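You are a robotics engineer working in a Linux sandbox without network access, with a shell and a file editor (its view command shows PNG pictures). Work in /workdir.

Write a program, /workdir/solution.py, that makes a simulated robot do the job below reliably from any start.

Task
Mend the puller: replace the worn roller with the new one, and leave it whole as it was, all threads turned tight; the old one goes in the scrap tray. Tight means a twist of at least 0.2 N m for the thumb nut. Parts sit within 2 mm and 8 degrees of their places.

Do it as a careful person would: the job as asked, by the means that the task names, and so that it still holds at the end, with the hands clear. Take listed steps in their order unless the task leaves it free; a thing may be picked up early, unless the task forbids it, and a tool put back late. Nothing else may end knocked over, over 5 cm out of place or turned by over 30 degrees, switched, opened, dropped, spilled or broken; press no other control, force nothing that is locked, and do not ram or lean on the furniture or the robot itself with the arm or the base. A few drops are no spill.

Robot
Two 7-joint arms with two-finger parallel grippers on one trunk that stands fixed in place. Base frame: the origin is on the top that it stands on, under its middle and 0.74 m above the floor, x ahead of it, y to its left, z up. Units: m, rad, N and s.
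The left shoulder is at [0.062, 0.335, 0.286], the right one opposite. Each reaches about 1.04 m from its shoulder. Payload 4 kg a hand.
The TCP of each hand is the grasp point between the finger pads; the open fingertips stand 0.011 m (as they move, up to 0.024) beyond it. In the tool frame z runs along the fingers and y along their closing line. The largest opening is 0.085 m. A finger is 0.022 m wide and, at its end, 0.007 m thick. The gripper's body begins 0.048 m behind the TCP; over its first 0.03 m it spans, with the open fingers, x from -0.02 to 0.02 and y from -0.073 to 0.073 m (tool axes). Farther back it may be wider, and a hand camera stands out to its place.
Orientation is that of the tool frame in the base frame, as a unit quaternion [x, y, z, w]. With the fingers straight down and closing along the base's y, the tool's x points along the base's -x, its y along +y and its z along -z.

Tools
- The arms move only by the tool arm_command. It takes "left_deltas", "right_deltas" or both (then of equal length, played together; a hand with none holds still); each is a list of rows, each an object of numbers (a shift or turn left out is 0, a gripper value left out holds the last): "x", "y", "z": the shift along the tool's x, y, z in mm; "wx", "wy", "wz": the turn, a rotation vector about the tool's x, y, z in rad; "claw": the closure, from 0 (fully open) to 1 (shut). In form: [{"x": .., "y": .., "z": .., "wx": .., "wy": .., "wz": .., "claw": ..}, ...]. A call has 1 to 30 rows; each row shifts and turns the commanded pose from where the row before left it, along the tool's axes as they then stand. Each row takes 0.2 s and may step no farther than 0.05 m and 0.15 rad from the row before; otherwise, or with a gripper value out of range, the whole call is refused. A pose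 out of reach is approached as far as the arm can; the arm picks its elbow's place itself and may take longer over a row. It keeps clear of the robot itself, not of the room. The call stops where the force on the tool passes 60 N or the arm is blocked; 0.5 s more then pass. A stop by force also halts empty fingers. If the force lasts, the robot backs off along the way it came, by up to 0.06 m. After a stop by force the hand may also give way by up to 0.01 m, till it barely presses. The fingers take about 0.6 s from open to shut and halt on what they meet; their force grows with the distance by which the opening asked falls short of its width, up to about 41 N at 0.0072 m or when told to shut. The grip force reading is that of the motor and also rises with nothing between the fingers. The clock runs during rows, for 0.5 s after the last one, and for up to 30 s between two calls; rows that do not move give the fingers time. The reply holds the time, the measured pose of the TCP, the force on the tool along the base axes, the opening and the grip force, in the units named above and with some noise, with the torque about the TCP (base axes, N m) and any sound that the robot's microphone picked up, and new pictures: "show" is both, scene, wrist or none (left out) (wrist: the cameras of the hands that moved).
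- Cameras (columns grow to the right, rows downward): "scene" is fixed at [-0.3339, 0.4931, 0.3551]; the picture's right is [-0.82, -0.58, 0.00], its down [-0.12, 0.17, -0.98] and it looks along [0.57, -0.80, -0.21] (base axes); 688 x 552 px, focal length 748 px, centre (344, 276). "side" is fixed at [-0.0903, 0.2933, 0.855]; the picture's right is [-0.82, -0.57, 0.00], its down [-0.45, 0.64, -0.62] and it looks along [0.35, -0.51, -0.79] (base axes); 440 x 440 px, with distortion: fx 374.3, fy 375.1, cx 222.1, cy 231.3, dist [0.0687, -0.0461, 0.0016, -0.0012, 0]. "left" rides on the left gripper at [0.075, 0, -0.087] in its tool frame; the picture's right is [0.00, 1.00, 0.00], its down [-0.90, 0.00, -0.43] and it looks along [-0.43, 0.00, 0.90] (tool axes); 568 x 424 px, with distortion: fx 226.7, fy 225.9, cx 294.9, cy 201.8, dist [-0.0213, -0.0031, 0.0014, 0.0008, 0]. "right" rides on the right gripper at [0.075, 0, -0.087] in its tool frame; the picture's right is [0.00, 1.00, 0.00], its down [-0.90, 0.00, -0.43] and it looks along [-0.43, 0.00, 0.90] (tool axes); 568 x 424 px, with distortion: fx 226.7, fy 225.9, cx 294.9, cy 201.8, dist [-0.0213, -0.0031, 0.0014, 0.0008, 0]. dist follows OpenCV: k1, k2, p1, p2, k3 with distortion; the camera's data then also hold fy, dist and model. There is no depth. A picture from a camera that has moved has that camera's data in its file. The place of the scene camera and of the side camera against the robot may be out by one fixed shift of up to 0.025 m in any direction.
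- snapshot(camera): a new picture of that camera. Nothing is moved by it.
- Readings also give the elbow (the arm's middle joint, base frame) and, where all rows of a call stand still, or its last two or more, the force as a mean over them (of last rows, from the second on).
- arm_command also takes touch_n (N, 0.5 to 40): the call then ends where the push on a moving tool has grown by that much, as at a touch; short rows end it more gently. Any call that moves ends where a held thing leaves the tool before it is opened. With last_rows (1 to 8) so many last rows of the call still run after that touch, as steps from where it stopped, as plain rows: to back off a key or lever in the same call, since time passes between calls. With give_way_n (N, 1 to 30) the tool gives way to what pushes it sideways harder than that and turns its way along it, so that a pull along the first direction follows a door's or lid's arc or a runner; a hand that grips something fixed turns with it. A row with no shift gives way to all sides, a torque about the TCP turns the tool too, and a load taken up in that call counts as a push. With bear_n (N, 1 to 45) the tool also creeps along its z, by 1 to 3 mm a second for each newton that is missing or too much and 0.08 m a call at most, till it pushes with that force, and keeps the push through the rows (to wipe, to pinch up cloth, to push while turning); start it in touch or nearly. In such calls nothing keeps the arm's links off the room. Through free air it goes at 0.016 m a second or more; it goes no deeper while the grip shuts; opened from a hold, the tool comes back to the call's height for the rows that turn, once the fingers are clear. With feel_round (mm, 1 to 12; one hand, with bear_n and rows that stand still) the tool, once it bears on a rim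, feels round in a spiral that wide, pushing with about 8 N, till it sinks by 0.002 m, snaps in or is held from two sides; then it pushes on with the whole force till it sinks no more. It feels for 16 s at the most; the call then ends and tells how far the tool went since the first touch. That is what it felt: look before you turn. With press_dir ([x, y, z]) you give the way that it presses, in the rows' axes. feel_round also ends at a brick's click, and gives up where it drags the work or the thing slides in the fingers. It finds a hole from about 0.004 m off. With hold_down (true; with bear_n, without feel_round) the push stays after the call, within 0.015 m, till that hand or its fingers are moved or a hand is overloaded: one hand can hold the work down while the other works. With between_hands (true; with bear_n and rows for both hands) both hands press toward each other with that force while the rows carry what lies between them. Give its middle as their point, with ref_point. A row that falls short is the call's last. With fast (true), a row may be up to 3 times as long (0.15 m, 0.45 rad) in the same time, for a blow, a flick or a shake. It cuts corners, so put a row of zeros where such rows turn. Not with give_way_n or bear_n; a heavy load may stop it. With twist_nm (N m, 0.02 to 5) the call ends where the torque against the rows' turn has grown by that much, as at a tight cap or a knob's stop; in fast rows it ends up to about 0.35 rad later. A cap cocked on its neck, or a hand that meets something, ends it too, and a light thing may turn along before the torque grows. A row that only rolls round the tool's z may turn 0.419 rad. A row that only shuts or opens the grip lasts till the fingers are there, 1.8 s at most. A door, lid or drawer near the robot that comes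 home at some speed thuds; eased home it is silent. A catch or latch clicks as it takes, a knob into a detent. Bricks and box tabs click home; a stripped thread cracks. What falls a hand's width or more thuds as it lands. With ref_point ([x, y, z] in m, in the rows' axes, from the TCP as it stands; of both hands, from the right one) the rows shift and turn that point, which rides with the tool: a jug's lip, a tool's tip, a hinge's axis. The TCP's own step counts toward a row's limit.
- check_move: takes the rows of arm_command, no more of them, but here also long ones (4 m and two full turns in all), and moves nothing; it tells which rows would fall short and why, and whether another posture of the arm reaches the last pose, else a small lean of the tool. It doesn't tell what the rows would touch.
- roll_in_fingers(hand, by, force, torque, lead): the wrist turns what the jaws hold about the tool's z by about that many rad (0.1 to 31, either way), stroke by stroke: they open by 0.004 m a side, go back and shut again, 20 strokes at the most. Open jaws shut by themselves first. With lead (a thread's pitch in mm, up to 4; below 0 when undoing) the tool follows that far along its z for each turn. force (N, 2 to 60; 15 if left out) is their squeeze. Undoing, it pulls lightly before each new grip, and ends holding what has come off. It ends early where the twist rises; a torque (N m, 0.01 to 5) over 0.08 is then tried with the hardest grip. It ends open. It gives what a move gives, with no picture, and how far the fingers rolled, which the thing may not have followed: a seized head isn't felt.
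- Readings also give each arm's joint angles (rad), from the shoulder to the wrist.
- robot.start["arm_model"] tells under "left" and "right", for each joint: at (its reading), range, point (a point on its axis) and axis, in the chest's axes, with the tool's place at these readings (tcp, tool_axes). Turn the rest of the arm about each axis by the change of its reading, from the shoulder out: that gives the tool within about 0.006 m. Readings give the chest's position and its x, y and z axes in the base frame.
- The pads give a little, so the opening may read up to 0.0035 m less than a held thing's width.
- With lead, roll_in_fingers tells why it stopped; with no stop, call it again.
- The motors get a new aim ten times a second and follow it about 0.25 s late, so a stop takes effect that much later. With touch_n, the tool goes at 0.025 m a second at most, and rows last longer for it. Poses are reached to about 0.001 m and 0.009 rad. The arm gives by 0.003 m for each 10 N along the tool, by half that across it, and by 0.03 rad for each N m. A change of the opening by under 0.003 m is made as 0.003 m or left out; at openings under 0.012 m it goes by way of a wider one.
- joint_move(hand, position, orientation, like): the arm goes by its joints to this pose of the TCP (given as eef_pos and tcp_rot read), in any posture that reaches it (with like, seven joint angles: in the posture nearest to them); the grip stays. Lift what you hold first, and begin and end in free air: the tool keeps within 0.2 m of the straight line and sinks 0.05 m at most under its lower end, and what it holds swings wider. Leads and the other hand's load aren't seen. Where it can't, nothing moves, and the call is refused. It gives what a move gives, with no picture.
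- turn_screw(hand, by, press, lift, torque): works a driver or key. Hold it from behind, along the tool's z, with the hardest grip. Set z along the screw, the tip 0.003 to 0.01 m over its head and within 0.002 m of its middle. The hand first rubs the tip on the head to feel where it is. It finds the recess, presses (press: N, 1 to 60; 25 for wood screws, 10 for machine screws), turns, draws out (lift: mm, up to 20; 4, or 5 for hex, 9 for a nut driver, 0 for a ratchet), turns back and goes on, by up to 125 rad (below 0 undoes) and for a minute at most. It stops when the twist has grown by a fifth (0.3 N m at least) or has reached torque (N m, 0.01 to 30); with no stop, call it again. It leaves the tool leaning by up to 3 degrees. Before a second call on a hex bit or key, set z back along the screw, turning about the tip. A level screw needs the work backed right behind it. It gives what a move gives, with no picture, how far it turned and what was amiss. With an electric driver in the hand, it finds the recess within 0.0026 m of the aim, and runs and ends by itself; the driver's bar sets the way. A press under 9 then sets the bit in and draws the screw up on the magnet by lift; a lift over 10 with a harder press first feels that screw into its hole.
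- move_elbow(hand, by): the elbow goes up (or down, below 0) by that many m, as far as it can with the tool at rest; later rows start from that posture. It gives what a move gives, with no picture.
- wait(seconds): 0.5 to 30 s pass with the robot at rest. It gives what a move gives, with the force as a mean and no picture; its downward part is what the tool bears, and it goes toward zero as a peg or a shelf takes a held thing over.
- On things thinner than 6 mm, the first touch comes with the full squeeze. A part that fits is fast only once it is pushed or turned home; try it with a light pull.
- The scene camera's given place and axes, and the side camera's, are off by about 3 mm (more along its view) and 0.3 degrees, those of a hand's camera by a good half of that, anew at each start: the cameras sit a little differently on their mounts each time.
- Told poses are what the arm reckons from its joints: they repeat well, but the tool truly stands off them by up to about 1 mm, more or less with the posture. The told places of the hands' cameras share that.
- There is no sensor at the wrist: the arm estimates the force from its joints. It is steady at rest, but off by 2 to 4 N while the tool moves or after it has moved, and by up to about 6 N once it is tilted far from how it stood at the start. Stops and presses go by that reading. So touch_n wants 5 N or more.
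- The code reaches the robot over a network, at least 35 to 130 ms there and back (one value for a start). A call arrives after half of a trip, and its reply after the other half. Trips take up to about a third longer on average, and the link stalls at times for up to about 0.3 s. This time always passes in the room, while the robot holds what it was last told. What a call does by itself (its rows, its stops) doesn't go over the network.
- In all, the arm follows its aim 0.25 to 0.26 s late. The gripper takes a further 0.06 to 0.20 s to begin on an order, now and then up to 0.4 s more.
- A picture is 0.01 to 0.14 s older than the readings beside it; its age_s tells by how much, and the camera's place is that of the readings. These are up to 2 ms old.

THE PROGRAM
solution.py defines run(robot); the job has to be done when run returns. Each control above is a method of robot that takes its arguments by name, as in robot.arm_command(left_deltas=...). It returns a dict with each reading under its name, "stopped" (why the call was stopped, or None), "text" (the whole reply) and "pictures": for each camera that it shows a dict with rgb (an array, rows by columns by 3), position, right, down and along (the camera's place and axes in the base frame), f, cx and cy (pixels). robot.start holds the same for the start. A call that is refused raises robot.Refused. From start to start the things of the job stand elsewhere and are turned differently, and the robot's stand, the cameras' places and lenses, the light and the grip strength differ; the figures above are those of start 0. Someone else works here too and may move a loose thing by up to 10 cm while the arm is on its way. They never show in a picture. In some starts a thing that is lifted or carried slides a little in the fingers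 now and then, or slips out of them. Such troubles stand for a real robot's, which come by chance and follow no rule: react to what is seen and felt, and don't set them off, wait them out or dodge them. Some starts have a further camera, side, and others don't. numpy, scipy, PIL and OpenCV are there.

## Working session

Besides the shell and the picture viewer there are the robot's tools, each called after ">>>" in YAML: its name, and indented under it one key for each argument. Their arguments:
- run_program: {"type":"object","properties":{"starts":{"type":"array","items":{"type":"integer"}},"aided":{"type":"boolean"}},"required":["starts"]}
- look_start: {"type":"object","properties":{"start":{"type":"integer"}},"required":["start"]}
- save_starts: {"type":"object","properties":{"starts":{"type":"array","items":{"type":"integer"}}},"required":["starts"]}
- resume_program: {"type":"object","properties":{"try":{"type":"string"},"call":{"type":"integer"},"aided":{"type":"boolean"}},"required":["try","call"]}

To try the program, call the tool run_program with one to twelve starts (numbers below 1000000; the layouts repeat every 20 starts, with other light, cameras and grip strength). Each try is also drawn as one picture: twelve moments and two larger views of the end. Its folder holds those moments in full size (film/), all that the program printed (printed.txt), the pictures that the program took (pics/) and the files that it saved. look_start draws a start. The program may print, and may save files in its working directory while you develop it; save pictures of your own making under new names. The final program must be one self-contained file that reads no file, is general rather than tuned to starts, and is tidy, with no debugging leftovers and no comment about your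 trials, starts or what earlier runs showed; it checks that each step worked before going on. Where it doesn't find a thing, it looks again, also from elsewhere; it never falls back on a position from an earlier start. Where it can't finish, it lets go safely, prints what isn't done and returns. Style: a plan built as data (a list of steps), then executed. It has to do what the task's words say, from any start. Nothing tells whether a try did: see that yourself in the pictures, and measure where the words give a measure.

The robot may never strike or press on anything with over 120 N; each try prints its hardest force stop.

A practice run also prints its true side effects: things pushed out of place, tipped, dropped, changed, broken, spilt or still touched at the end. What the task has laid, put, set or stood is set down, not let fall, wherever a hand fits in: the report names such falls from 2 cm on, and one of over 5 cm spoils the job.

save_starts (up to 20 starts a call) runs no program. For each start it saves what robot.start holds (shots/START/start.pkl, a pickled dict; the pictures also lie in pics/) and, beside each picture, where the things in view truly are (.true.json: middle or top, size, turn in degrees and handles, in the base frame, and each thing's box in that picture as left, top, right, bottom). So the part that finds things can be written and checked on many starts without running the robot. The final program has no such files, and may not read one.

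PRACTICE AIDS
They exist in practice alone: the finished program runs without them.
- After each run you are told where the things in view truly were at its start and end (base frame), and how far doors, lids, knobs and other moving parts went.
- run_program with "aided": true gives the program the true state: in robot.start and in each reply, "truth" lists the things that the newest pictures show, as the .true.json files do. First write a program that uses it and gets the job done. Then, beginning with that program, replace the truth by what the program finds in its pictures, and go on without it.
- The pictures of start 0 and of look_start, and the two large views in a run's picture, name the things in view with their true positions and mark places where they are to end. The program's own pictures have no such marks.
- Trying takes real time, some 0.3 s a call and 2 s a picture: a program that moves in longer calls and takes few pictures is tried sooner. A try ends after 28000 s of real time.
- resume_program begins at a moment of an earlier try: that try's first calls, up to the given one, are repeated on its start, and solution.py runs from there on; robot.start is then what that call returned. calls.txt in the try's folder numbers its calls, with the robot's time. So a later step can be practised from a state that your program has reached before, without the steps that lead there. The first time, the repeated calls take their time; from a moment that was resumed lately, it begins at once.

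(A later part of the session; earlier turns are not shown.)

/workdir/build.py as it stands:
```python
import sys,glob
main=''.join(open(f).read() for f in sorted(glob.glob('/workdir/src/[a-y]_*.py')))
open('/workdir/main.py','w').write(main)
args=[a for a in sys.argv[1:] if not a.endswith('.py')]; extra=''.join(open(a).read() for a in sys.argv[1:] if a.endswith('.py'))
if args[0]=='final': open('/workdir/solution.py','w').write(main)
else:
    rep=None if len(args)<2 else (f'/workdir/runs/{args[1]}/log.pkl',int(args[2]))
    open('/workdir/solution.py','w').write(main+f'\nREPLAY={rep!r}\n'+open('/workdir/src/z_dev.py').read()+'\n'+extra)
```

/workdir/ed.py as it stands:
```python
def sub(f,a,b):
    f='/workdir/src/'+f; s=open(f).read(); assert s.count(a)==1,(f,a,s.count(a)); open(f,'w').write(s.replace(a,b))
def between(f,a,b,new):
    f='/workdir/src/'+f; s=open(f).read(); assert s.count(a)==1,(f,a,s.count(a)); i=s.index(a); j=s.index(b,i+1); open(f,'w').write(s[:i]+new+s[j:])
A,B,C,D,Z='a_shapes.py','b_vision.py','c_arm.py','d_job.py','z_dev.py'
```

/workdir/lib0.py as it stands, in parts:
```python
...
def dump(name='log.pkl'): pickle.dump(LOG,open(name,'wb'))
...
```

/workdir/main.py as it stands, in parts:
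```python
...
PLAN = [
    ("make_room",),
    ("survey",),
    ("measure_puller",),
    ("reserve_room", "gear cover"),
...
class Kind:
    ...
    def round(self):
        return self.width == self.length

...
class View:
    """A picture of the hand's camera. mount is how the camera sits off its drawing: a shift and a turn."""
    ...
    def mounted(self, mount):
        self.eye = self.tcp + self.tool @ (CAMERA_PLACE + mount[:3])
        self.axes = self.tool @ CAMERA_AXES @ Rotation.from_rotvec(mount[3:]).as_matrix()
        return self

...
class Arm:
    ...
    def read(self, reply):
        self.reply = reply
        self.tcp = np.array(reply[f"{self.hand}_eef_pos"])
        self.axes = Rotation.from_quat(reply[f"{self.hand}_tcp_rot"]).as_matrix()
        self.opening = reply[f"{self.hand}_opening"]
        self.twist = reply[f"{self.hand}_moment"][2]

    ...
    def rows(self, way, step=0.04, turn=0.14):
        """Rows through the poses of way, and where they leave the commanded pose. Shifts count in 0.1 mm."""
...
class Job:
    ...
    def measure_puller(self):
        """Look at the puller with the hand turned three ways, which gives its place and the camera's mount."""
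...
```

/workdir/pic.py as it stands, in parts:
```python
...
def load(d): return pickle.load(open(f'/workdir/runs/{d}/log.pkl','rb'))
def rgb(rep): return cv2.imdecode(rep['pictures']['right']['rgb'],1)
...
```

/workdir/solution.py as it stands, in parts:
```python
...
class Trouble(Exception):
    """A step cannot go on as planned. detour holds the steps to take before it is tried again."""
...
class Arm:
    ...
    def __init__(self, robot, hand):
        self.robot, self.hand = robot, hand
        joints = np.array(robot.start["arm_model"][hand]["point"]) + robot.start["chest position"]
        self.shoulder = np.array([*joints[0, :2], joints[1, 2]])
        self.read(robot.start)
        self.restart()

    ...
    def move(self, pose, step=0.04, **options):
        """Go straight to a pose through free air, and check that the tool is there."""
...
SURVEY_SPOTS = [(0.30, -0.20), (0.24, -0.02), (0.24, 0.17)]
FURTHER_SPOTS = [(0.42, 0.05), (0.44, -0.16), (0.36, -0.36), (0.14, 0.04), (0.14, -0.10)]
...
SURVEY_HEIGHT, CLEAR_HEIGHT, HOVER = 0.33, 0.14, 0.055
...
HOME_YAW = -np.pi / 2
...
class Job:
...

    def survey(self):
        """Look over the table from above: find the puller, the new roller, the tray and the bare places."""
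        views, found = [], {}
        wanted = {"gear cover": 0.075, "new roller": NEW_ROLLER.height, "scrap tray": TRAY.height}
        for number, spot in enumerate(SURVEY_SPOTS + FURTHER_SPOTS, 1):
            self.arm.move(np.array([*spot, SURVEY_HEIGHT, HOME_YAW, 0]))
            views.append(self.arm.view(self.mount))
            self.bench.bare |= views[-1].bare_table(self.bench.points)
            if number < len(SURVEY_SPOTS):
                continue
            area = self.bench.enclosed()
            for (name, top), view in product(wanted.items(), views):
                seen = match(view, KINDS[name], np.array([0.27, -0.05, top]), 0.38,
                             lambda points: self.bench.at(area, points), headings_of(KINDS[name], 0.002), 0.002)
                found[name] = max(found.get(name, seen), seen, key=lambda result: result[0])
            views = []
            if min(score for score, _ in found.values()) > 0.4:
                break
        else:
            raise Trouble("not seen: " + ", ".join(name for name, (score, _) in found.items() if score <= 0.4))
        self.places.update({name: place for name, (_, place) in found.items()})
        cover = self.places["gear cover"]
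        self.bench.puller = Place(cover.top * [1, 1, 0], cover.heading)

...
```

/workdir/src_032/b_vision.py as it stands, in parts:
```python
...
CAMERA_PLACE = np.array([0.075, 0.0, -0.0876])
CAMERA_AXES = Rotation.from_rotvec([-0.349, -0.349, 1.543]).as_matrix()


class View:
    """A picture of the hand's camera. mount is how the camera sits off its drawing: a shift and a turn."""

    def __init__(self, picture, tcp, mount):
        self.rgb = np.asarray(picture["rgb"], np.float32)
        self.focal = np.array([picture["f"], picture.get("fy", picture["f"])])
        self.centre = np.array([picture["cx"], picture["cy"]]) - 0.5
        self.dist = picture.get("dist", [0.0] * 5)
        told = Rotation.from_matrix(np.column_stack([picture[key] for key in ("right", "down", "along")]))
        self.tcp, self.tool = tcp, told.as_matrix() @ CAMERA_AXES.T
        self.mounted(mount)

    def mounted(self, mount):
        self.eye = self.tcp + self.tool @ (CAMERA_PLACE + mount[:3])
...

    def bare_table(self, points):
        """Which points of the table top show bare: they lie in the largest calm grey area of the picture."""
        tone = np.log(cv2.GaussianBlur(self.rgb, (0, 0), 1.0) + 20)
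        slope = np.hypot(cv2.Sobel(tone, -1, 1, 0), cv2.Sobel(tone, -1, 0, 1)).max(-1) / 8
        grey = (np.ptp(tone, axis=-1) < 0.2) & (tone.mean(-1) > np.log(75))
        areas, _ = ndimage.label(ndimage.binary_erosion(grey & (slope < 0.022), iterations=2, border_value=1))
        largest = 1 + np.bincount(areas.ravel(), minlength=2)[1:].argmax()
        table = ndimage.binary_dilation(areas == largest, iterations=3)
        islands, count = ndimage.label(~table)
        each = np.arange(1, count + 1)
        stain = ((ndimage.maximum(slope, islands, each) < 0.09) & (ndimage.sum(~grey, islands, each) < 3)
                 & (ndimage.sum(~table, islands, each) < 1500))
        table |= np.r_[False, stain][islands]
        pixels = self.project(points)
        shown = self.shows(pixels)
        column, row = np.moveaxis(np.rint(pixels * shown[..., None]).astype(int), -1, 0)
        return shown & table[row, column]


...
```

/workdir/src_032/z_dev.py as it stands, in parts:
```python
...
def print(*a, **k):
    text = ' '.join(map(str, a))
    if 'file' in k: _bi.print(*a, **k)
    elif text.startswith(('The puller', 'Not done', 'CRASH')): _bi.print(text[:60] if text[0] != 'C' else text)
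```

View /workdir/v/m.png

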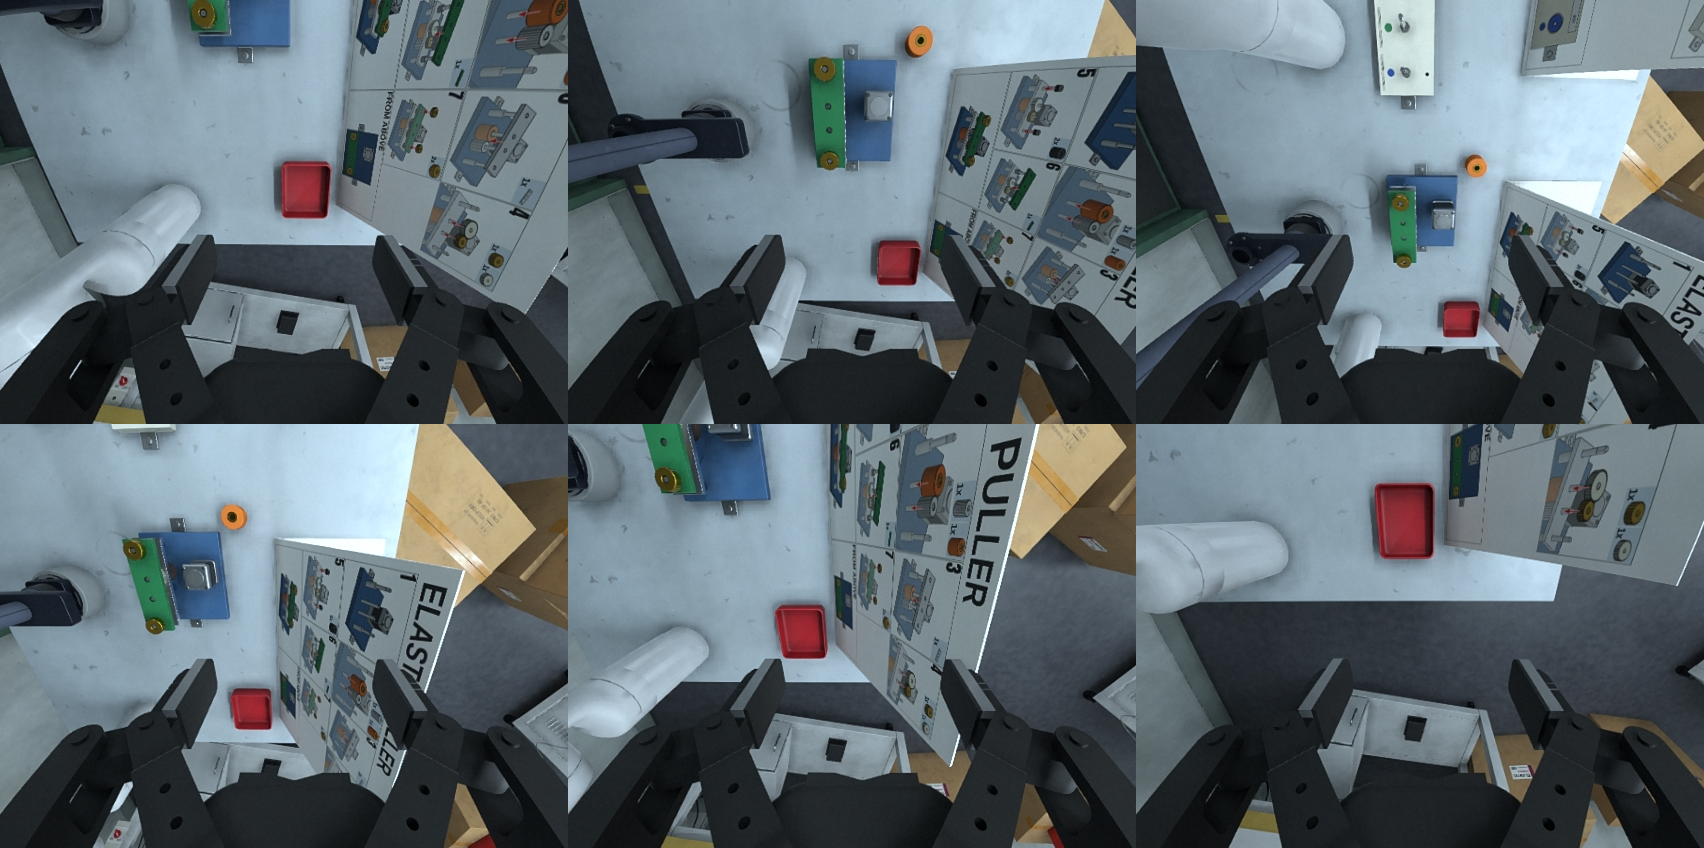

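```bash
cd /workdir && cat > t_cast.py <<'EOF'
import glob,cv2,numpy as np,os,sys
from scipy import ndimage
np.set_printoptions(suppress=True,precision=3,linewidth=200)
seen=set(); rows=[]
for d in sorted(glob.glob('runs/*_start*')):
    s=d.split('start')[1]
    fs=sorted(glob.glob(d+'/pics/*_right.png'))
    if s in seen or len(fs)<4 or int(d[5:8])<14: continue
    seen.add(s)
    im=cv2.imread(fs[2])[:,:,::-1].astype(np.float32)
    tone=np.log(cv2.GaussianBlur(im,(0,0),1.0)+20)
    slope=np.hypot(cv2.Sobel(tone,-1,1,0),cv2.Sobel(tone,-1,0,1)).max(-1)/8
    calm=(slope<0.022)&(tone.mean(-1)>np.log(75))
    a,_=ndimage.label(ndimage.binary_erosion(calm,iterations=2,border_value=1))
    big=a==1+np.bincount(a.ravel())[1:].argmax()
    t=tone[big]; c=np.median(t-t.mean(-1,keepdims=True),0)
    l=np.log(im[big]+4)
    rows.append((np.ptp(c),s,c,np.median(im[big],0),big.mean(),np.mean(np.ptp(t,axis=-1)<0.2),np.median(l[:,0]-l[:,1]),np.median(l[:,1]-l[:,2])))
rows.sort(key=lambda r:-r[0])
for r in rows[:14]+rows[-3:]: print(*[np.round(x,3) if not isinstance(x,str) else x for x in r])
print(len(rows)); A=np.array([[r[6],r[7],r[3].mean()] for r in rows]); print(A.mean(0),A.std(0),A.min(0),A.max(0))
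EOF
python3 t_cast.py; cat runs/032_start317/pics/007_right.json
```

```text
0.207 317 [-0.113  0.019  0.093] [133. 155. 169.] 0.268 0.164 -0.147 -0.081
0.183 108 [-0.098  0.012  0.086] [142. 160. 174.] 0.292 0.993 -0.12 -0.081
0.169 57 [-0.095  0.022  0.074] [148. 169. 179.] 0.269 1.0 -0.129 -0.057
0.142 240 [-0.077  0.012  0.065] [160. 176. 187.] 0.265 1.0 -0.097 -0.057
0.138 281 [-0.067 -0.006  0.072] [120. 129. 141.] 0.283 1.0 -0.068 -0.086
0.135 46 [-0.074  0.013  0.061] [127. 140. 149.] 0.19 1.0 -0.097 -0.053
0.129 288 [-0.074  0.019  0.055] [163. 181. 189.] 0.294 1.0 -0.101 -0.039
0.126 314 [-0.063  0.001  0.062] [175. 188. 202.] 0.272 1.0 -0.069 -0.066
0.125 251 [-0.061 -0.004  0.064] [156. 166. 178.] 0.237 1.0 -0.063 -0.075
0.12 236 [-0.072  0.024  0.048] [143. 159. 163.] 0.21 1.0 -0.105 -0.027
0.12 50 [ 0.062 -0.004 -0.058] [176. 164. 155.] 0.223 1.0 0.072 0.059
0.106 283 [-0.061  0.015  0.045] [136. 148. 154.] 0.249 1.0 -0.085 -0.033
0.101 241 [-0.054  0.006  0.047] [142. 151. 159.] 0.285 1.0 -0.066 -0.045
0.098 103 [-0.053  0.008  0.045] [136. 146. 153.] 0.25 1.0 -0.067 -0.041
0.012 300 [-0.007  0.003  0.004] [167. 169. 170.] 0.261 1.0 -0.011 0.0
0.011 248 [-0.001  0.006 -0.005] [127. 128. 127.] 0.289 1.0 -0.007 0.013
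0.005 122 [-0.004  0.002  0.002] [146. 147. 147.] 0.276 1.0 -0.006 0.0
121
[ -0.034  -0.01  155.388] [ 0.034  0.033 17.784] [ -0.147  -0.086 119.667] [  0.072   0.086 205.   ]
{"position": [0.2994, -0.1256, 0.4177], "right": [1.0, 0.0068, 0.0016], "down": [0.0055, -0.9034, 0.4288], "along": [0.0044, -0.4288, -0.9034], "f": 226.7, "cx": 294.9, "cy": 201.8, "fy": 225.9, "dist": [-0.0213, -0.0031, 0.0014, 0.0008, 0], "model": "radial", "age_s": 0.043}
```

```bash
cd /workdir && cat > t_cast2.py <<'EOF'
import glob,cv2,numpy as np,os,sys
from scipy import ndimage
np.set_printoptions(suppress=True,precision=3,linewidth=200)
seen=set(); rows=[]
def white(im):
    tone=np.log(cv2.GaussianBlur(im,(0,0),1.0)+20)
    slope=np.hypot(cv2.Sobel(tone,-1,1,0),cv2.Sobel(tone,-1,0,1)).max(-1)/8
    calm=(slope<0.022)&(tone.mean(-1)>np.log(75))
    a,_=ndimage.label(ndimage.binary_erosion(calm,iterations=2,border_value=1))
    big=a==1+np.bincount(a.ravel())[1:].argmax()
    return np.median(im[big],0)
for d in sorted(glob.glob('runs/*_start*')):
    s=d.split('start')[1]
    fs=sorted(glob.glob(d+'/pics/*_right.png'))
    if s in seen or len(fs)<8 or int(d[5:8])<14: continue
    seen.add(s)
    ims=[cv2.imread(f)[:,:,::-1].astype(np.float32) for f in fs[1:4]]
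    W=np.array([white(i) for i in ims]); im=ims[1]; l=np.log(im+4)
    g=(l[...,0]-l[...,1]<-0.5)&(l[...,1]-l[...,2]>0.3); g[:,400:]=0; g[:,:150]=0; g[230:]=0
    b=(l[...,0]-l[...,1]<-0.25)&(l[...,1]-l[...,2]<-0.25)&(im[...,2]>70); b[:,360:]=0; b[:,:230]=0; b[230:]=0
    r=(l[...,0]-l[...,1]>0.8)&(l[...,1]-l[...,2]<0.2); 
    f=np.median(im[385:420,230:340].reshape(-1,3),0)
    rows.append(np.r_[W.ravel(),np.median(im[g],0),np.median(im[b],0),np.median(im[r],0) if r.any() else [np.nan]*3,f])
R=np.log(np.array(rows)+1); print(len(R))
def meas(x): return np.c_[x[:,0]-x[:,1],x[:,1]-x[:,2],x.mean(1)]
T=meas(R[:,3:6])
print('table sd',T.std(0))
for n,i in (('table view1',0),('table view3',6),('cover',9),('base',12),('tray',15),('gripper',18)):
    m=meas(R[:,i:i+3]); ok=np.isfinite(m).all(1)
    print(n,'mean',m[ok].mean(0),'sd',m[ok].std(0),'sd after',(m-T)[ok].std(0),'max dev after',abs((m-T)[ok]-(m-T)[ok].mean(0)).max(0),'slope',[round(np.polyfit(T[ok,k],m[ok,k],1)[0],2) for k in range(3)])
EOF
python3 t_cast2.py
```

```text
121
table sd [0.035 0.033 0.113]
table view1 mean [-0.036 -0.011  5.04 ] sd [0.036 0.034 0.123] sd after [0.005 0.004 0.071] max dev after [0.014 0.013 0.164] slope [np.float64(1.02), np.float64(1.0), np.float64(0.89)]
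table view3 mean [-0.03  -0.009  5.117] sd [0.034 0.034 0.118] sd after [0.006 0.005 0.072] max dev after [0.018 0.014 0.219] slope [np.float64(0.97), np.float64(1.0), np.float64(0.84)]
cover mean [-0.804  0.452  4.343] sd [0.082 0.042 0.147] sd after [0.069 0.022 0.07 ] max dev after [0.127 0.048 0.16 ] slope [np.float64(1.33), np.float64(1.05), np.float64(1.16)]
base mean [-0.317 -0.288  4.486] sd [0.034 0.023 0.18 ] sd after [0.031 0.019 0.164] max dev after [0.082 0.049 0.501] slope [np.float64(0.57), np.float64(0.58), np.float64(0.71)]
tray mean [ 1.171 -0.08   4.215] sd [0.119 0.046 0.165] sd after [0.115 0.023 0.101] max dev after [0.286 0.057 0.298] slope [np.float64(0.83), np.float64(1.19), np.float64(1.17)]
gripper mean [-0.001  0.016  3.516] sd [0.047 0.042 0.156] sd after [0.018 0.016 0.088] max dev after [0.062 0.044 0.207] slope [np.float64(1.29), np.float64(1.18), np.float64(1.15)]
numpy/_core/fromnumeric.py:3860: RuntimeWarning: Mean of empty slice.
  return _methods._mean(a, axis=axis, dtype=dtype,
numpy/_core/_methods.py:136: RuntimeWarning: invalid value encountered in divide
  ret = um.true_divide(
```

>>> save_starts:
  starts: [1000,1001,1002,1003,1004,1005,1006,1007,1008,1009,1010,1011,1012,1013,1014,1015,1016,1017,1018,1019]

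```text
shots/1000: start.pkl, pics/000_scene.true.json, pics/000_right.true.json, pics/000_left.true.json, pics/000_side.true.json
shots/1001: start.pkl, pics/000_scene.true.json, pics/000_right.true.json, pics/000_left.true.json, pics/000_side.true.json
shots/1002: start.pkl, pics/000_scene.true.json, pics/000_right.true.json, pics/000_left.true.json, pics/000_side.true.json
shots/1003: start.pkl, pics/000_scene.true.json, pics/000_right.true.json, pics/000_left.true.json, pics/000_side.true.json
shots/1004: start.pkl, pics/000_scene.true.json, pics/000_right.true.json, pics/000_left.true.json, pics/000_side.true.json
shots/1005: start.pkl, pics/000_scene.true.json, pics/000_right.true.json, pics/000_left.true.json, pics/000_side.true.json
shots/1006: start.pkl, pics/000_scene.true.json, pics/000_right.true.json, pics/000_left.true.json, pics/000_side.true.json
shots/1007: start.pkl, pics/000_scene.true.json, pics/000_right.true.json, pics/000_left.true.json, pics/000_side.true.json
shots/1008: start.pkl, pics/000_scene.true.json, pics/000_right.true.json, pics/000_left.true.json, pics/000_side.true.json
shots/1009: start.pkl, pics/000_scene.true.json, pics/000_right.true.json, pics/000_left.true.json, pics/000_side.true.json
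shots/1010: start.pkl, pics/000_scene.true.json, pics/000_right.true.json, pics/000_left.true.json, pics/000_side.true.json
shots/1011: start.pkl, pics/000_scene.true.json, pics/000_right.true.json, pics/000_left.true.json, pics/000_side.true.json
shots/1012: start.pkl, pics/000_scene.true.json, pics/000_right.true.json, pics/000_left.true.json, pics/000_side.true.json
shots/1013: start.pkl, pics/000_scene.true.json, pics/000_right.true.json, pics/000_left.true.json, pics/000_side.true.json
shots/1014: start.pkl, pics/000_scene.true.json, pics/000_right.true.json, pics/000_left.true.json, pics/000_side.true.json
shots/1015: start.pkl, pics/000_scene.true.json, pics/000_right.true.json, pics/000_left.true.json, pics/000_side.true.json
shots/1016: start.pkl, pics/000_scene.true.json, pics/000_right.true.json, pics/000_left.true.json, pics/000_side.true.json
shots/1017: start.pkl, pics/000_scene.true.json, pics/000_right.true.json, pics/000_left.true.json, pics/000_side.true.json
shots/1018: start.pkl, pics/000_scene.true.json, pics/000_right.true.json, pics/000_left.true.json, pics/000_side.true.json
shots/1019: start.pkl, pics/000_scene.true.json, pics/000_right.true.json, pics/000_left.true.json, pics/000_side.true.json
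```

```bash
cd /workdir && cat > /tmp/e2.py <<'EOF'
import sys; sys.path.insert(0,'/workdir')
from ed import *
sub(A,'''    ("make_room",),
''','''    ("make_room",),
    ("balance_colours",),
''')
sub(B,'''CAMERA_AXES = Rotation.from_rotvec([-0.349, -0.349, 1.543]).as_matrix()
''','''CAMERA_AXES = Rotation.from_rotvec([-0.349, -0.349, 1.543]).as_matrix()
TABLE_GREY = 155    # what the table's colour is scaled to; the tints hold for pictures so balanced
''')
sub(B,'''    """A picture of the hand's camera. mount is how the camera sits off its drawing: a shift and a turn."""

    def __init__(self, picture, tcp, mount):
        self.rgb = np.asarray(picture["rgb"], np.float32)
''','''    """A picture of the hand's camera. mount is how the camera sits off its drawing: a shift and a turn."""

    def __init__(self, picture, tcp, mount, gains):
        self.rgb = np.minimum(picture["rgb"] * gains, 255 * min(1, *gains)).astype(np.float32)
''')
between(B,'    def bare_table(self, points):','        islands, count =','''    def table_colour(self):
        tone, slope = tone_and_slope(self.rgb)
        return np.median(self.rgb[largest_calm_area(tone, slope, cast=0.45)], axis=0)

    def bare_table(self, points):
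        """Which points of the table top show bare: they lie in the largest calm grey area of the picture."""
        tone, slope = tone_and_slope(self.rgb)
        table = ndimage.binary_dilation(largest_calm_area(tone, slope, cast=0.2), iterations=3)
''')
print(open('/workdir/src/b_vision.py').read()[2200:4200])
EOF
python3 /tmp/e2.py; grep -n "View(" *.py src/*.py exp/*.py | grep -v "^main\|^solution\|^final" | cut -c1-170; cat mock.py | head -70
```

```text
hape[:-1], 3).clip(0, 255)

    def table_colour(self):
        tone, slope = tone_and_slope(self.rgb)
        return np.median(self.rgb[largest_calm_area(tone, slope, cast=0.45)], axis=0)

    def bare_table(self, points):
        """Which points of the table top show bare: they lie in the largest calm grey area of the picture."""
        tone, slope = tone_and_slope(self.rgb)
        table = ndimage.binary_dilation(largest_calm_area(tone, slope, cast=0.2), iterations=3)
        islands, count = ndimage.label(~table)
        each = np.arange(1, count + 1)
        stain = ((ndimage.maximum(slope, islands, each) < 0.09) & (ndimage.sum(~grey, islands, each) < 3)
                 & (ndimage.sum(~table, islands, each) < 1500))
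        table |= np.r_[False, stain][islands]
        pixels = self.project(points)
        shown = self.shows(pixels)
        column, row = np.moveaxis(np.rint(pixels * shown[..., None]).astype(int), -1, 0)
        return shown & table[row, column]


def tinted(colours, tint):
    red, green, blue = np.moveaxis(np.log(colours + 4), -1, 0)
    measures = (red - green, green - blue, colours.mean(-1))
    return np.all([(low <= value) & (value <= high) for value, (low, high) in zip(measures, tint)], axis=0)


def grid(around, count, step, floor):
    """Points on a square round a place, raised by the height of the floor under each."""
    ticks = np.arange(-count, count + 1) * step
    points = np.stack([*np.meshgrid(ticks, ticks, indexing="ij"), np.zeros((len(ticks),) * 2)], -1) + around
    if floor:
        points[..., 2] += floor(points)
    return points


def patches(view, kind, around, span, allowed, floor, hidden):
    """Places with a patch of a round part's colour and size, however it lies, best first.

    The rows that show the hand are left out, and so are the things whose corners hidden holds.
    """
    step, size = 0.001, np.sqrt(kind.width * (kind.width + kind.height) / 2)
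    middle = around * [1, 1, 0] + [0, 0, (kind.width + kind
mk_benches.py:6:    for p in log[:3]: b.bare|=M.View(p,np.array(p['p']),np.zeros(6)).bare_table(b.points)
off.py:16:    r=log[n-1][2]; return M.View(dict(r['pictures']['right'],rgb=rgb(r)),np.array(r['right_eef_pos']),job.mount)
off2.py:7:    v=M.View(p,np.zeros(3),np.zeros(6)); v.tcp=np.array(p["position"])-v.tool@M.CAMERA_PLACE; v.mounted(mount); v.about=v.eye-v.tool@M.CAMERA_PLACE; return v
t_cases.py:5:def view(s,mount): return M.View(dict(s['pic'],rgb=cv2.imdecode(s['pic']['rgb'],1)),s['tcp'],mount)
t_leak.py:24:    for p,tcp in pics: bare|=M.View(dict(p,rgb=cv2.imdecode(p['rgb'],1)),tcp,np.zeros(6)).bare_table(b.points)
t_loc.py:20:            view=M.View(dict(r['pictures']['right'],rgb=rgb(r)),np.array(r['right_eef_pos']),mount[1]); hs=head+np.radians(np.arange(-9,9.1,1.5))
t_p.py:6:        v=X.View(dict(r['pictures']['right'],rgb=rgb(r)),np.array(r['right_eef_pos']),np.zeros(6))
t_post.py:8:    return M.View(p,np.array(rep['right_eef_pos']),mount)
t_s.py:6:        v=M.View(p,np.array(p['p']),np.zeros(6))
t_sag.py:25:def view(h): return M.View(dict(h['pic'],rgb=cv2.imdecode(h['pic']['rgb'],1)),h['tcp'],h['mount'])
vis0.py:82:    V=[View(p) for p in pics]; M=puller_model()
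src/c_arm.py:137:        return View(self.reply["pictures"][self.hand], self.tcp, mount)
"""Planning-only mock: poses are integrated, perception is replaced by the truth."""
import pickle,sys,time,numpy as np,main as M,drawb
from scipy.spatial.transform import Rotation as Rot
ST=pickle.load(open('shots/0/start.pkl','rb'))
class Robot:
    class Refused(Exception): pass
    def __init__(s):
        s.start=ST; s.p=np.array([0.24,0.0,0.15]); s.R=M.tool_axes([0,0,0,M.HOME_YAW,0]); s.op=0.085; s.job=None; s.trace=[]
    def rep(s,**k):
        return dict(right_eef_pos=s.p.tolist(),right_tcp_rot=Rot.from_matrix(s.R).as_quat(),right_opening=s.op,right_moment=[0,0,0],right_force=[0,0,0],stopped=None,text='ok',**{'right_joint angles':[0,0,0,1,0,1,0]},**k)
    def arm_command(s,right_deltas,**k):
        assert len(right_deltas)<=30
        for r in right_deltas:
            s.p=s.p+s.R@np.array([r.get(a,0) for a in 'xyz'])/1000; s.R=s.R@Rot.from_rotvec([r.get(a,0) for a in ('wx','wy','wz')]).as_matrix()
            if 'claw' in r: s.op=0.0853*(1-r['claw']) if r['claw']<1 else M.KINDS[s.name].width
            s.trace.append(s.p.copy())
        return s.rep()
    def check_move(s,right_deltas):
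        p,R=s.p.copy(),s.R.copy()
        for r in right_deltas:
            p=p+R@np.array([r.get(a,0) for a in 'xyz'])/1000; R=R@Rot.from_rotvec([r.get(a,0) for a in ('wx','wy','wz')]).as_matrix()
            if np.hypot(*(p[:2]-[0.062,0.335]))<0.125 or np.hypot(*((p+R@[0.075,0,0])[:2]-[0.062,0.335]))<0.095: return dict(text='short')
        return dict(text='ok')
def job_for(v):
    r=Robot(); job=M.Job(r); job.arm.read(r.rep()); job.arm.restart(); b=job.bench; b.bare=v['bare'].copy(); t=v['truth']
    b.puller=M.Place(np.array([*t['gear cover']['centre'][:2],0]),0)
    b.places['new roller']=M.Place(np.array([*t['roller']['centre'][:2],0.03]))
    b.places['scrap tray']=M.Place(np.array([*t['scrap tray']['centre'][:2],0.028]),np.radians(t['scrap tray']['yaw']+90))
    job.seated=set(M.PARTS)-{'new roller'}; b.places.update({n:job.seat(n) for n in job.seated}); b.map_strangers()
    r.p=b.on_puller(0,0,0.125); job.arm.read(r.rep()); job.arm.restart()
    job.arm.view=lambda m:None; job.locate=lambda *a,**k:True; job.check_hold=lambda **k:None; job.middle_of_play=lambda: job.arm.pose[:2]
    return r,job
def play(k,v):
    r,job=job_for(v); im=None; t0=time.time(); info=[]
    fo=job.first_open
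    def f(poses,**kw):
        p=fo(poses,**kw); info.append((r.name,len(poses),np.degrees(p[3:]).round().tolist())); return p
    job.first_open=f
    for action,*things in M.PLAN[3:]:
        if action in("screw_tight","check_work"): continue
        r.name=things[0] if things else None
        if action=='scrap': im=drawb.draw(job.bench,str(k)); n=len(info)
        try: getattr(job,action)(*things)
        except M.Trouble as e:
            print(k,'FAIL',action,things,e); return im if im is not None else drawb.draw(job.bench,str(k)+' FAIL')
    print(k,'ok %.0fs'%(time.time()-t0),'choices',[i[1] for i in info[:10]],'roller',[i[2] for i in info if 'roller' in (i[0] or '')],'zmax %.2f'%max(p[2] for p in r.trace[:-12]))
    return im
if __name__=='__main__':
    B=pickle.load(open('benches.pkl','rb')); ks=[int(a) for a in sys.argv[1:]] or sorted(B)
    drawb.sheet([play(k,B[k]) for k in ks],'v/parked.png')
```

```bash
cd /workdir && cat > /tmp/e3.py <<'EOF'
import sys; sys.path.insert(0,'/workdir')
from ed import *
between(B,'    def table_colour(self):','        islands, count =','''    def calm_grey(self, cast):
        """How steeply the tone changes, which pixels are grey but for cast, and the largest calm area of those."""
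        tone = np.log(cv2.GaussianBlur(self.rgb, (0, 0), 1.0) + 20)
        slope = np.hypot(cv2.Sobel(tone, -1, 1, 0), cv2.Sobel(tone, -1, 0, 1)).max(-1) / 8
        grey = (np.ptp(tone, axis=-1) < cast) & (tone.mean(-1) > np.log(75))
        areas, _ = ndimage.label(ndimage.binary_erosion(grey & (slope < 0.022), iterations=2, border_value=1))
        return slope, grey, areas == 1 + np.bincount(areas.ravel(), minlength=2)[1:].argmax()

    def bare_table(self, points):
        """Which points of the table top show bare: they lie in the largest calm grey area of the picture."""
        slope, grey, calm = self.calm_grey(cast=0.2)
        table = ndimage.binary_dilation(calm, iterations=3)
''')
sub(C,'''        self.robot, self.hand = robot, hand
''','''        self.robot, self.hand = robot, hand
        self.gains = np.ones(3)     # for the red, green and blue of its camera
''')
sub(C,'self.tcp, mount)','self.tcp, mount, self.gains)')
sub(D,'''    def survey(self):
''','''    def balance_colours(self):
        """Scale the camera's colours so that the table shows the same grey in any light."""
        for spot in SURVEY_SPOTS + FURTHER_SPOTS:
            self.arm.move(np.array([*spot, SURVEY_HEIGHT, HOME_YAW, 0]))
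            view = self.arm.view(self.mount)
            _, _, table = view.calm_grey(cast=0.5)
            if table.mean() > 0.1:
                self.arm.gains = TABLE_GREY / np.median(view.rgb[table], axis=0)
                return
        raise Trouble("the table does not show")

    def survey(self):
''')
EOF
python3 /tmp/e3.py && sed -i 's/M.PLAN\[3:\]/M.PLAN[4:]/' mock.py && python3 build.py final && cp final_032.py solution.py && nproc && cat t_cases.py | head -50 && cat t_leak.py | head -40
```

```text
2
import pickle,sys,time,numpy as np,cv2,main as M
from multiprocessing import Pool
np.set_printoptions(suppress=True,precision=1,linewidth=200)
cases,holds=pickle.load(open('cases.pkl','rb'))
def view(s,mount): return M.View(dict(s['pic'],rgb=cv2.imdecode(s['pic']['rgb'],1)),s['tcp'],mount)
def floor_of(c):
    k=M.KINDS[c['name']]; return round(c['seen'][2]-(k.width+k.height)/4,3)
def judge(c,share,place):
    t=c['truth']; k=M.KINDS[c['name']]
    if t is None: return 'none',0
    err=np.linalg.norm(place.top[:2]-t['centre'][:2])*1000; h=t['centre'][2]-floor_of(c)
    lying=45<t['tilt']<135 or (k.hub and h>0.0115); flip=bool(k.hub) and t['tilt']>135
    return ('ok' if err<3 and bool(lying)==(place.tilt==M.LYING) and flip==(place.tilt==M.UPSIDE_DOWN) else 'BAD')+(' L' if lying else ' U')+f" t{t['tilt']} h{h*1000:.0f}",err
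def one(c):
    k=M.KINDS[c['name']]; vs=[view(s,c['mount']) for s in c['views']]
    return M.posture(vs,k,np.array([*c['seen'][:2],floor_of(c)]))
if __name__=='__main__':
    seen=set(); cs=[]
    for c in cases:
        kk=(c['run'],c['name'],tuple(np.round(c['seen'][:2]/0.006)))
        if kk not in seen: seen.add(kk); cs.append(c)
    t0=time.time(); R=Pool(2).map(one,cs); good=[]; none=[]
    for c,(share,place) in zip(cs,R):
        j,err=judge(c,share,place)
        if j=='none': none.append((round(share,2),c['run'][-3:],c['views'][1]['n'],c['name'][-6:],(c['seen']*1000).round().tolist()))
        elif j.startswith('ok') and share>0.55: good.append(round(share,2))
        else: print(c['run'][-12:],c['views'][1]['n'],c['name'],j,'err %.1f share %.2f tilt %.0f'%(err,share,np.degrees(place.tilt)),'start off',(c['seen'][:2]-c['truth']['centre'][:2])*1000)
    print(len(good),'good',sorted(good)[:6]); print('false',sorted(none)[::-1][:12],len(none),'%.0fs'%(time.time()-t0))
import glob,pickle,os,sys,numpy as np,cv2,main as M
from pic import load,rgb
np.set_printoptions(suppress=True,precision=1,linewidth=200)
def collect():
    out={}
    for d in sorted(glob.glob('runs/0[12][0-9]_*')):
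        n=os.path.basename(d)
        if int(n[:3])<14 or not os.path.exists(d+'/log.pkl'): continue
        try: L=load(n)
        except Exception: continue
        pics=[(r['pictures']['right'],np.array(r['right_eef_pos'])) for _,_,r in L['log'][:16] if r.get('pictures') and r['right_eef_pos'][2]>0.32]
        tr={}
        for _,_,r in L['log'][:16]:
            for t in r.get('truth') or []: tr.setdefault(t['name'],t)
        st=int(n.split('start')[1])
        if 'elastic puller leaflet' in tr and len(pics)>=3: out[st]=(pics,tr)
    pickle.dump(out,open('surveys.pkl','wb'))
if not os.path.exists('surveys.pkl'): collect()
S=pickle.load(open('surveys.pkl','rb'))
b=M.Bench(np.array([0.062,-0.335,0.286]),np.array([0.062,0.335,0.286]))
res=[];ims=[]
for st,(pics,tr) in S.items():
    bare=np.zeros_like(b.bare)
    for p,tcp in pics: bare|=M.View(dict(p,rgb=cv2.imdecode(p['rgb'],1)),tcp,np.zeros(6)).bare_table(b.points)
    t=tr['elastic puller leaflet']
    d=b.beside(np.array([[*t['centre'][:2],np.radians(t['yaw']),t['size'][0]/2,t['size'][1]/2,0,0]]),b.points)[...,0]
    work=(b.points[...,0]>0.03)&(b.points[...,0]<0.5)&(abs(b.points[...,1])<0.27)&(d>0)
    res.append((st,int((bare&(d<-0.006)).sum()),round(float(-d[bare].min()*1000)),int((bare&work).sum())))
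    im=np.zeros(bare.shape+(3,),np.uint8); im[bare]=200; im[bare&(d<0)]=(0,0,255); im=np.ascontiguousarray(im[::-1,::-1][30:,10:-30]); cv2.putText(im,str(st),(4,14),0,0.5,(0,255,255)); ims.append((res[-1][1],im))
print(len(res),'leaks',[r[:3] for r in res if r[1]>10],'mean area',np.mean([r[3] for r in res]),'min',min(r[3] for r in res))
import drawb; drawb.sheet([im for _,im in sorted(ims,key=lambda x:-x[0])[:12]],'v/leak.png')
```

```bash
cd /workdir && cat > t_wb.py <<'EOF'
"""survey + measure_puller replayed on recorded pictures, optionally worsened."""
import os; os.environ['OMP_NUM_THREADS']=os.environ['OPENBLAS_NUM_THREADS']='1'
import glob,json,sys,pickle,cv2,numpy as np,main as M
from multiprocessing import Pool
cv2.setNumThreads(1)
np.set_printoptions(suppress=True,precision=2,linewidth=200)
ST=pickle.load(open('shots/0/start.pkl','rb'))
def worse(im,how,seed):
    im=im.astype(np.float32); rng=np.random.default_rng(seed)
    for h in how.split('+'):
        if h=='blue': im=im*[0.88,1,1.12]
        if h=='warm': im=im*[1.15,1,0.85]
        if h=='green': im=im*[0.9,1.08,0.9]
        if h=='dark': im=im*0.7
        if h=='bright': im=im*1.25
        if h.startswith('blur'): im=cv2.GaussianBlur(im,(0,0),float(h[4:]))
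        if h.startswith('noise'): im=im+rng.normal(0,float(h[5:]),im.shape)
    return im.round().clip(0,255).astype(np.uint8)
def pictures(d,count=None):
    out=[]
    for f in sorted(glob.glob(d+'/pics/*_right.png'))[1:count]:
        p=json.load(open(f[:-3]+'json')); p['rgb']=cv2.imread(f)[:,:,::-1]; out.append(p)
    return out
def view(p,mount,gains):
    v=M.View(p,np.zeros(3),np.zeros(6),gains); v.tcp=np.array(p['position'])-v.tool@M.CAMERA_PLACE; return v.mounted(mount)
class R: start=ST
match0,fit0=M.match,M.fit
def one(a):
    d,how=a; P=pictures(d,16); job=M.Job(R()); log=[]
    for i,p in enumerate(P): p['rgb']=worse(p['rgb'],how,i)
    high=[p for p in P[:9] if p['position'][2]>0.40]; low=[p for p in P if p['position'][2]<0.40][:5]
    if len(high)>3 and np.linalg.norm(np.array(high[0]['position'])-high[1]['position'])<0.01: high=high[1:]
    queue=[]; job.arm.move=lambda *a,**k:None; job.arm.view=lambda m:view(queue.pop(0),m,job.arm.gains)
    def m(v,kind,*a):
        r=match0(v,kind,*a); log.append((id(kind),r[0])); return r
    def f(*a,**k):
        r=fit0(*a,**k); log.append(('fit',r[1])); return r
    M.match,M.fit=m,f
    try:
        queue[:]=high; job.balance_colours(); queue[:]=high; job.survey()
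        s=[max(x for k,x in log if k==id(kind)) for kind in (M.COVER,M.NEW_ROLLER,M.TRAY)]; del log[:]
        b=job.bench; area=(b.bare&(b.points[...,0]>0.03)&(b.points[...,0]<0.4)&(abs(b.points[...,1])<0.27)).sum()
        if len(low)<5: return d,s+[1,1,area],job.arm.gains,None,None
        queue[:]=low; job.measure_puller()
        s+=[sorted(x for k,x in log if k!='fit')[2],max(x for k,x in log if k=='fit'),area]
        return d,s,job.arm.gains,np.r_[b.puller.top[:2]*1000,job.places['new roller'].top[:2]*1000,job.places['scrap tray'].top[:2]*1000],job.mount*1000
    except (M.Trouble,IndexError) as e: return d,repr(e),job.arm.gains,None,None
def runs():
    seen={}
    for d in sorted(glob.glob('runs/*_start*')):
        if int(d[5:8])>=14 and len(glob.glob(d+'/pics/*_right.png'))>30: seen[d.split('start')[1]]=d
    return sorted(seen.values())
if __name__=='__main__':
    step=int(sys.argv[1]); D=runs()[::-1][::step]
    for how in sys.argv[2:]:
        out=Pool(2).map(one,[(d,how) for d in D]); pickle.dump(out,open(f'/tmp/wb_{how}.pkl','wb'))
        S=np.array([o[1] for o in out if not isinstance(o[1],str)])
        print(how,len(S),'of',len(out),'min',S.min(0),'mean',S.mean(0),'gain',np.min([o[2] for o in out]).round(2),np.max([o[2] for o in out]).round(2),[(o[0][5:],o[1]) for o in out if isinstance(o[1],str)][:6],flush=True)
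EOF
time timeout 570 python3 t_wb.py 1 none
```

```text
real	9m30.013s
user	0m0.461s
sys	0m0.075s
```

```bash
cd /workdir && pkill -f t_wb.py; time timeout 200 python3 -c "
import t_wb,time
D=t_wb.runs(); print(len(D))
for d in ['runs/032_start317',D[-1]]:
    t=time.time(); print(t_wb.one((d,'none')),time.time()-t,flush=True)
"
```

```text
114
('runs/032_start317', [0.6923161149024963, 0.581311821937561, 0.8300095796585083, 1, 1, np.int64(16014)], array([1.12, 0.96, 0.89], dtype=float32), None, None) 14.000900030136108
('runs/032_start323', [0.6624093055725098, 0.5765771865844727, 0.7928012609481812, 0.6030556559562683, 0.8822834491729736, np.int64(16473)], array([0.91, 0.9 , 0.88], dtype=float32), array([ 239.23,   74.26,  352.  ,  -18.  ,  304.  , -168.  ]), array([-0.96, -0.36, -3.97,  2.06,  1.65,  4.42])) 16.50079607963562
real	0m31.054s
user	0m30.531s
sys	0m0.424s
```

```bash
cd /workdir && (python3 t_wb.py 1 none; python3 t_wb.py 7 blue warm green dark bright blur0.7 noise3 dark+noise3 blur1.0) > /tmp/wb.txt 2>&1; cat /tmp/wb.txt
```

```text
Still running in the background as job /tmp/bash_jobs.1000/7b08457c677e (pid 13785).
```

```bash
cat /tmp/wb.txt
```

```text
none 111 of 114 min [    0.57     0.47     0.72     0.45     0.77 10435.  ] mean [    0.66     0.66     0.84     0.64     0.87 15512.5 ] gain 0.71 1.37 [('018_start60', "IndexError('pop from empty list')"), ('017_start61', "IndexError('pop from empty list')"), ('015_start57', "IndexError('pop from empty list')")]
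blue 17 of 17 min [    0.57     0.53     0.75     0.47     0.82 10738.  ] mean [    0.65     0.64     0.86     0.62     0.87 15529.94] gain 0.75 1.37 []
```

```bash
cd /workdir && cat /tmp/wb.txt; timeout 300 python3 -c "
import t_wb,numpy as np,main as M
for d in ['runs/018_start60','runs/017_start61','runs/015_start57']:
    P=t_wb.pictures(d,16); print(d,[np.round(p['position'],2).tolist() for p in P[:9]])
    print([round(float(t_wb.view(p,np.zeros(6),np.ones(3)).calm_grey(0.5)[2].mean()),2) for p in P[:4]])
import pickle
out=pickle.load(open('/tmp/wb_none.pkl','rb'))
for o in sorted([o for o in out if not isinstance(o[1],str)],key=lambda o:o[1][1])[:8]: print(o[0],np.round(o[1],2),o[2])
"
```

```text
none 111 of 114 min [    0.57     0.47     0.72     0.45     0.77 10435.  ] mean [    0.66     0.66     0.84     0.64     0.87 15512.5 ] gain 0.71 1.37 [('018_start60', "IndexError('pop from empty list')"), ('017_start61', "IndexError('pop from empty list')"), ('015_start57', "IndexError('pop from empty list')")]
blue 17 of 17 min [    0.57     0.53     0.75     0.47     0.82 10738.  ] mean [    0.65     0.64     0.86     0.62     0.87 15529.94] gain 0.75 1.37 []
warm 17 of 17 min [    0.57     0.52     0.75     0.47     0.82 10747.  ] mean [    0.65     0.64     0.86     0.62     0.87 15535.  ] gain 0.78 1.42 []
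green 17 of 17 min [    0.57     0.53     0.75     0.47     0.82 10740.  ] mean [    0.65     0.64     0.86     0.62     0.87 15526.76] gain 0.8 1.35 []
dark 17 of 17 min [    0.57     0.53     0.75     0.47     0.82 10745.  ] mean [    0.65     0.64     0.86     0.62     0.87 15534.94] gain 1.2 1.72 []
bright 17 of 17 min [    0.57     0.52     0.75     0.47     0.82 10795.  ] mean [    0.65     0.63     0.86     0.62     0.87 15550.88] gain 0.67 0.97 []
runs/018_start60 [[0.45, 0.1, 0.24], [0.44, 0.18, 0.17], [0.16, 0.38, 0.29], [0.4, 0.36, 0.34], [0.3, -0.12, 0.42], [0.27, -0.21, 0.21], [0.2, -0.24, 0.21], [0.08, -0.13, 0.11], [0.21, -0.18, 0.11]]
[0.3, 0.09, 0.32, 0.22]
runs/017_start61 [[0.11, 0.08, 0.23], [0.14, 0.08, 0.3], [0.14, 0.07, 0.23], [0.13, 0.07, 0.16], [0.15, 0.06, 0.16], [0.32, 0.21, 0.17], [0.28, -0.03, 0.17], [0.34, 0.24, 0.17], [0.16, 0.2, 0.17]]
[0.31, 0.3, 0.26, 0.31]
runs/015_start57 [[0.19, 0.1, 0.19], [0.19, 0.1, 0.19], [0.19, 0.1, 0.19], [0.19, 0.1, 0.17], [0.19, 0.1, 0.19], [0.19, 0.1, 0.17], [0.19, 0.1, 0.19], [0.19, 0.1, 0.19], [0.19, 0.1, 0.18]]
[0.35, 0.35, 0.35, 0.35]
runs/026_start288 [    0.57     0.47     0.94     0.54     0.87 16248.  ] [0.99 0.89 0.85]
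runs/019_start108 [    0.62     0.52     0.87     0.68     0.87 16045.  ] [1.17 1.03 0.95]
runs/019_start110 [    0.57     0.53     0.87     0.66     0.87 16379.  ] [0.99 1.01 1.04]
runs/026_start281 [    0.64     0.53     0.9      0.65     0.79 17154.  ] [1.37 1.27 1.16]
runs/027_start308 [    0.62     0.53     0.82     0.61     0.86 16311.  ] [1.01 0.96 0.92]
runs/027_start310 [    0.61     0.54     0.87     0.66     0.89 16345.  ] [1.18 1.12 1.08]
runs/020_start120 [    0.66     0.54     0.8      0.64     0.86 14033.  ] [0.91 0.89 0.89]
runs/024_start248 [    0.62     0.55     0.81     0.63     0.82 16221.  ] [1.19 1.18 1.2 ]
```

```bash
cd /workdir && tail -4 /tmp/wb.txt; cat > t_cam.py <<'EOF'
"""sharpness and grain of the right camera, by start"""
import glob,cv2,numpy as np,sys
from scipy import ndimage
def measure(f):
    im=cv2.imread(f).astype(np.float32); g=im.mean(-1)
    s=cv2.GaussianBlur(g,(0,0),1.0); slope=np.hypot(cv2.Sobel(s,-1,1,0),cv2.Sobel(s,-1,0,1))/8/(s+20)
    calm=ndimage.binary_erosion((cv2.GaussianBlur(slope,(0,0),2)<0.008)&(s>90)&(s<235),iterations=3)
    res=(im[...,1]-cv2.GaussianBlur(im[...,1],(0,0),2))[calm]; grain=1.48*np.median(abs(res))/np.median(g[calm])*155
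    def mag(x): return np.hypot(cv2.Sobel(x,-1,1,0,ksize=1),cv2.Sobel(x,-1,0,1,ksize=1))
    a,b=mag(g),mag(cv2.GaussianBlur(g,(0,0),1.5)); box=np.zeros(g.shape,bool); box[230:]=1
    e=box&(b>=np.percentile(b[box],98.5)); sharp=np.median(ndimage.maximum_filter(a,3)[e]/b[e])
    c=np.log(np.median(im[calm],0)+20)
    return sharp,grain,np.median(g[calm]),np.ptp(c)
if __name__=='__main__':
    F={}
    for d in sorted(glob.glob('runs/*_start*')+glob.glob('shots/*')):
        f=d+'/pics/000_right.png'
        if glob.glob(f): F.setdefault(int(d.split('start')[-1].split('/')[-1]),f)
    K=sorted(F); A=np.array([measure(F[k]) for k in K]); print(len(K))
    for i,n in enumerate(('sharp','grain','bright','cast')):
        o=np.argsort(A[:,i]); print(n,'pct',np.percentile(A[:,i],[5,25,50,75,95]).round(2),'low',[(K[j],round(float(A[j,i]),2)) for j in o[:7]],'high',[(K[j],round(float(A[j,i]),2)) for j in o[::-1][:7]])
    for sg in (0.7,1.0):
        cv2.imwrite('/tmp/b.png',cv2.GaussianBlur(cv2.imread(F[288]),(0,0),sg)); print(sg,measure(F[288]),measure('/tmp/b.png'))
EOF
python3 t_cam.py
```

```text
blur0.7 17 of 17 min [    0.58     0.54     0.77     0.47     0.78 10898.  ] mean [    0.65     0.65     0.87     0.63     0.84 15627.53] gain 0.84 1.21 []
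noise3 17 of 17 min [    0.57     0.53     0.75     0.46     0.82 10419.  ] mean [    0.65     0.64     0.85     0.62     0.87 15288.41] gain 0.84 1.21 []
dark+noise3 17 of 17 min [    0.57     0.53     0.75     0.46     0.82 10207.  ] mean [    0.64     0.64     0.85     0.62     0.87 15106.65] gain 1.21 1.72 []
blur1.0 17 of 17 min [    0.58     0.53     0.78     0.49     0.73 11005.  ] mean [    0.65     0.65     0.87     0.63     0.81 15651.65] gain 0.84 1.22 []
177
sharp pct [1.85 2.08 2.31 2.56 2.78] low [(281, 1.7), (283, 1.7), (1010, 1.72), (1005, 1.78), (28, 1.78), (8, 1.78), (219, 1.82)] high [(1016, 3.09), (262, 2.88), (309, 2.88), (26, 2.87), (209, 2.81), (229, 2.8), (20, 2.8)]
grain pct [0.71 0.89 1.16 1.71 2.25] low [(1, 0.62), (1005, 0.63), (314, 0.64), (12, 0.64), (251, 0.64), (273, 0.65), (321, 0.68)] high [(310, 2.75), (274, 2.61), (68, 2.42), (235, 2.4), (1016, 2.38), (202, 2.37), (7, 2.37)]
bright pct [138.33 154.   165.67 177.67 195.2 ] low [(35, 116.67), (68, 121.67), (310, 128.0), (24, 130.0), (281, 134.33), (102, 135.0), (11, 135.67)] high [(252, 217.67), (129, 215.33), (314, 209.67), (307, 202.0), (19, 202.0), (313, 200.0), (290, 199.67)]
cast pct [0.01 0.03 0.05 0.07 0.13] low [(122, 0.0), (56, 0.01), (1004, 0.01), (105, 0.01), (1000, 0.01), (246, 0.01), (34, 0.01)] high [(317, 0.2), (11, 0.19), (200, 0.18), (108, 0.18), (57, 0.16), (18, 0.13), (281, 0.13)]
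0.7 (np.float32(2.0198505), np.float32(1.5141921), np.float32(182.0), np.float32(0.12485027)) (np.float32(1.7557912), np.float32(0.8718321), np.float32(181.66667), np.float32(0.12249994))
1.0 (np.float32(2.0198505), np.float32(1.5141921), np.float32(182.0), np.float32(0.12485027)) (np.float32(1.5910082), np.float32(0.63821626), np.float32(181.66667), np.float32(0.12014437))
```

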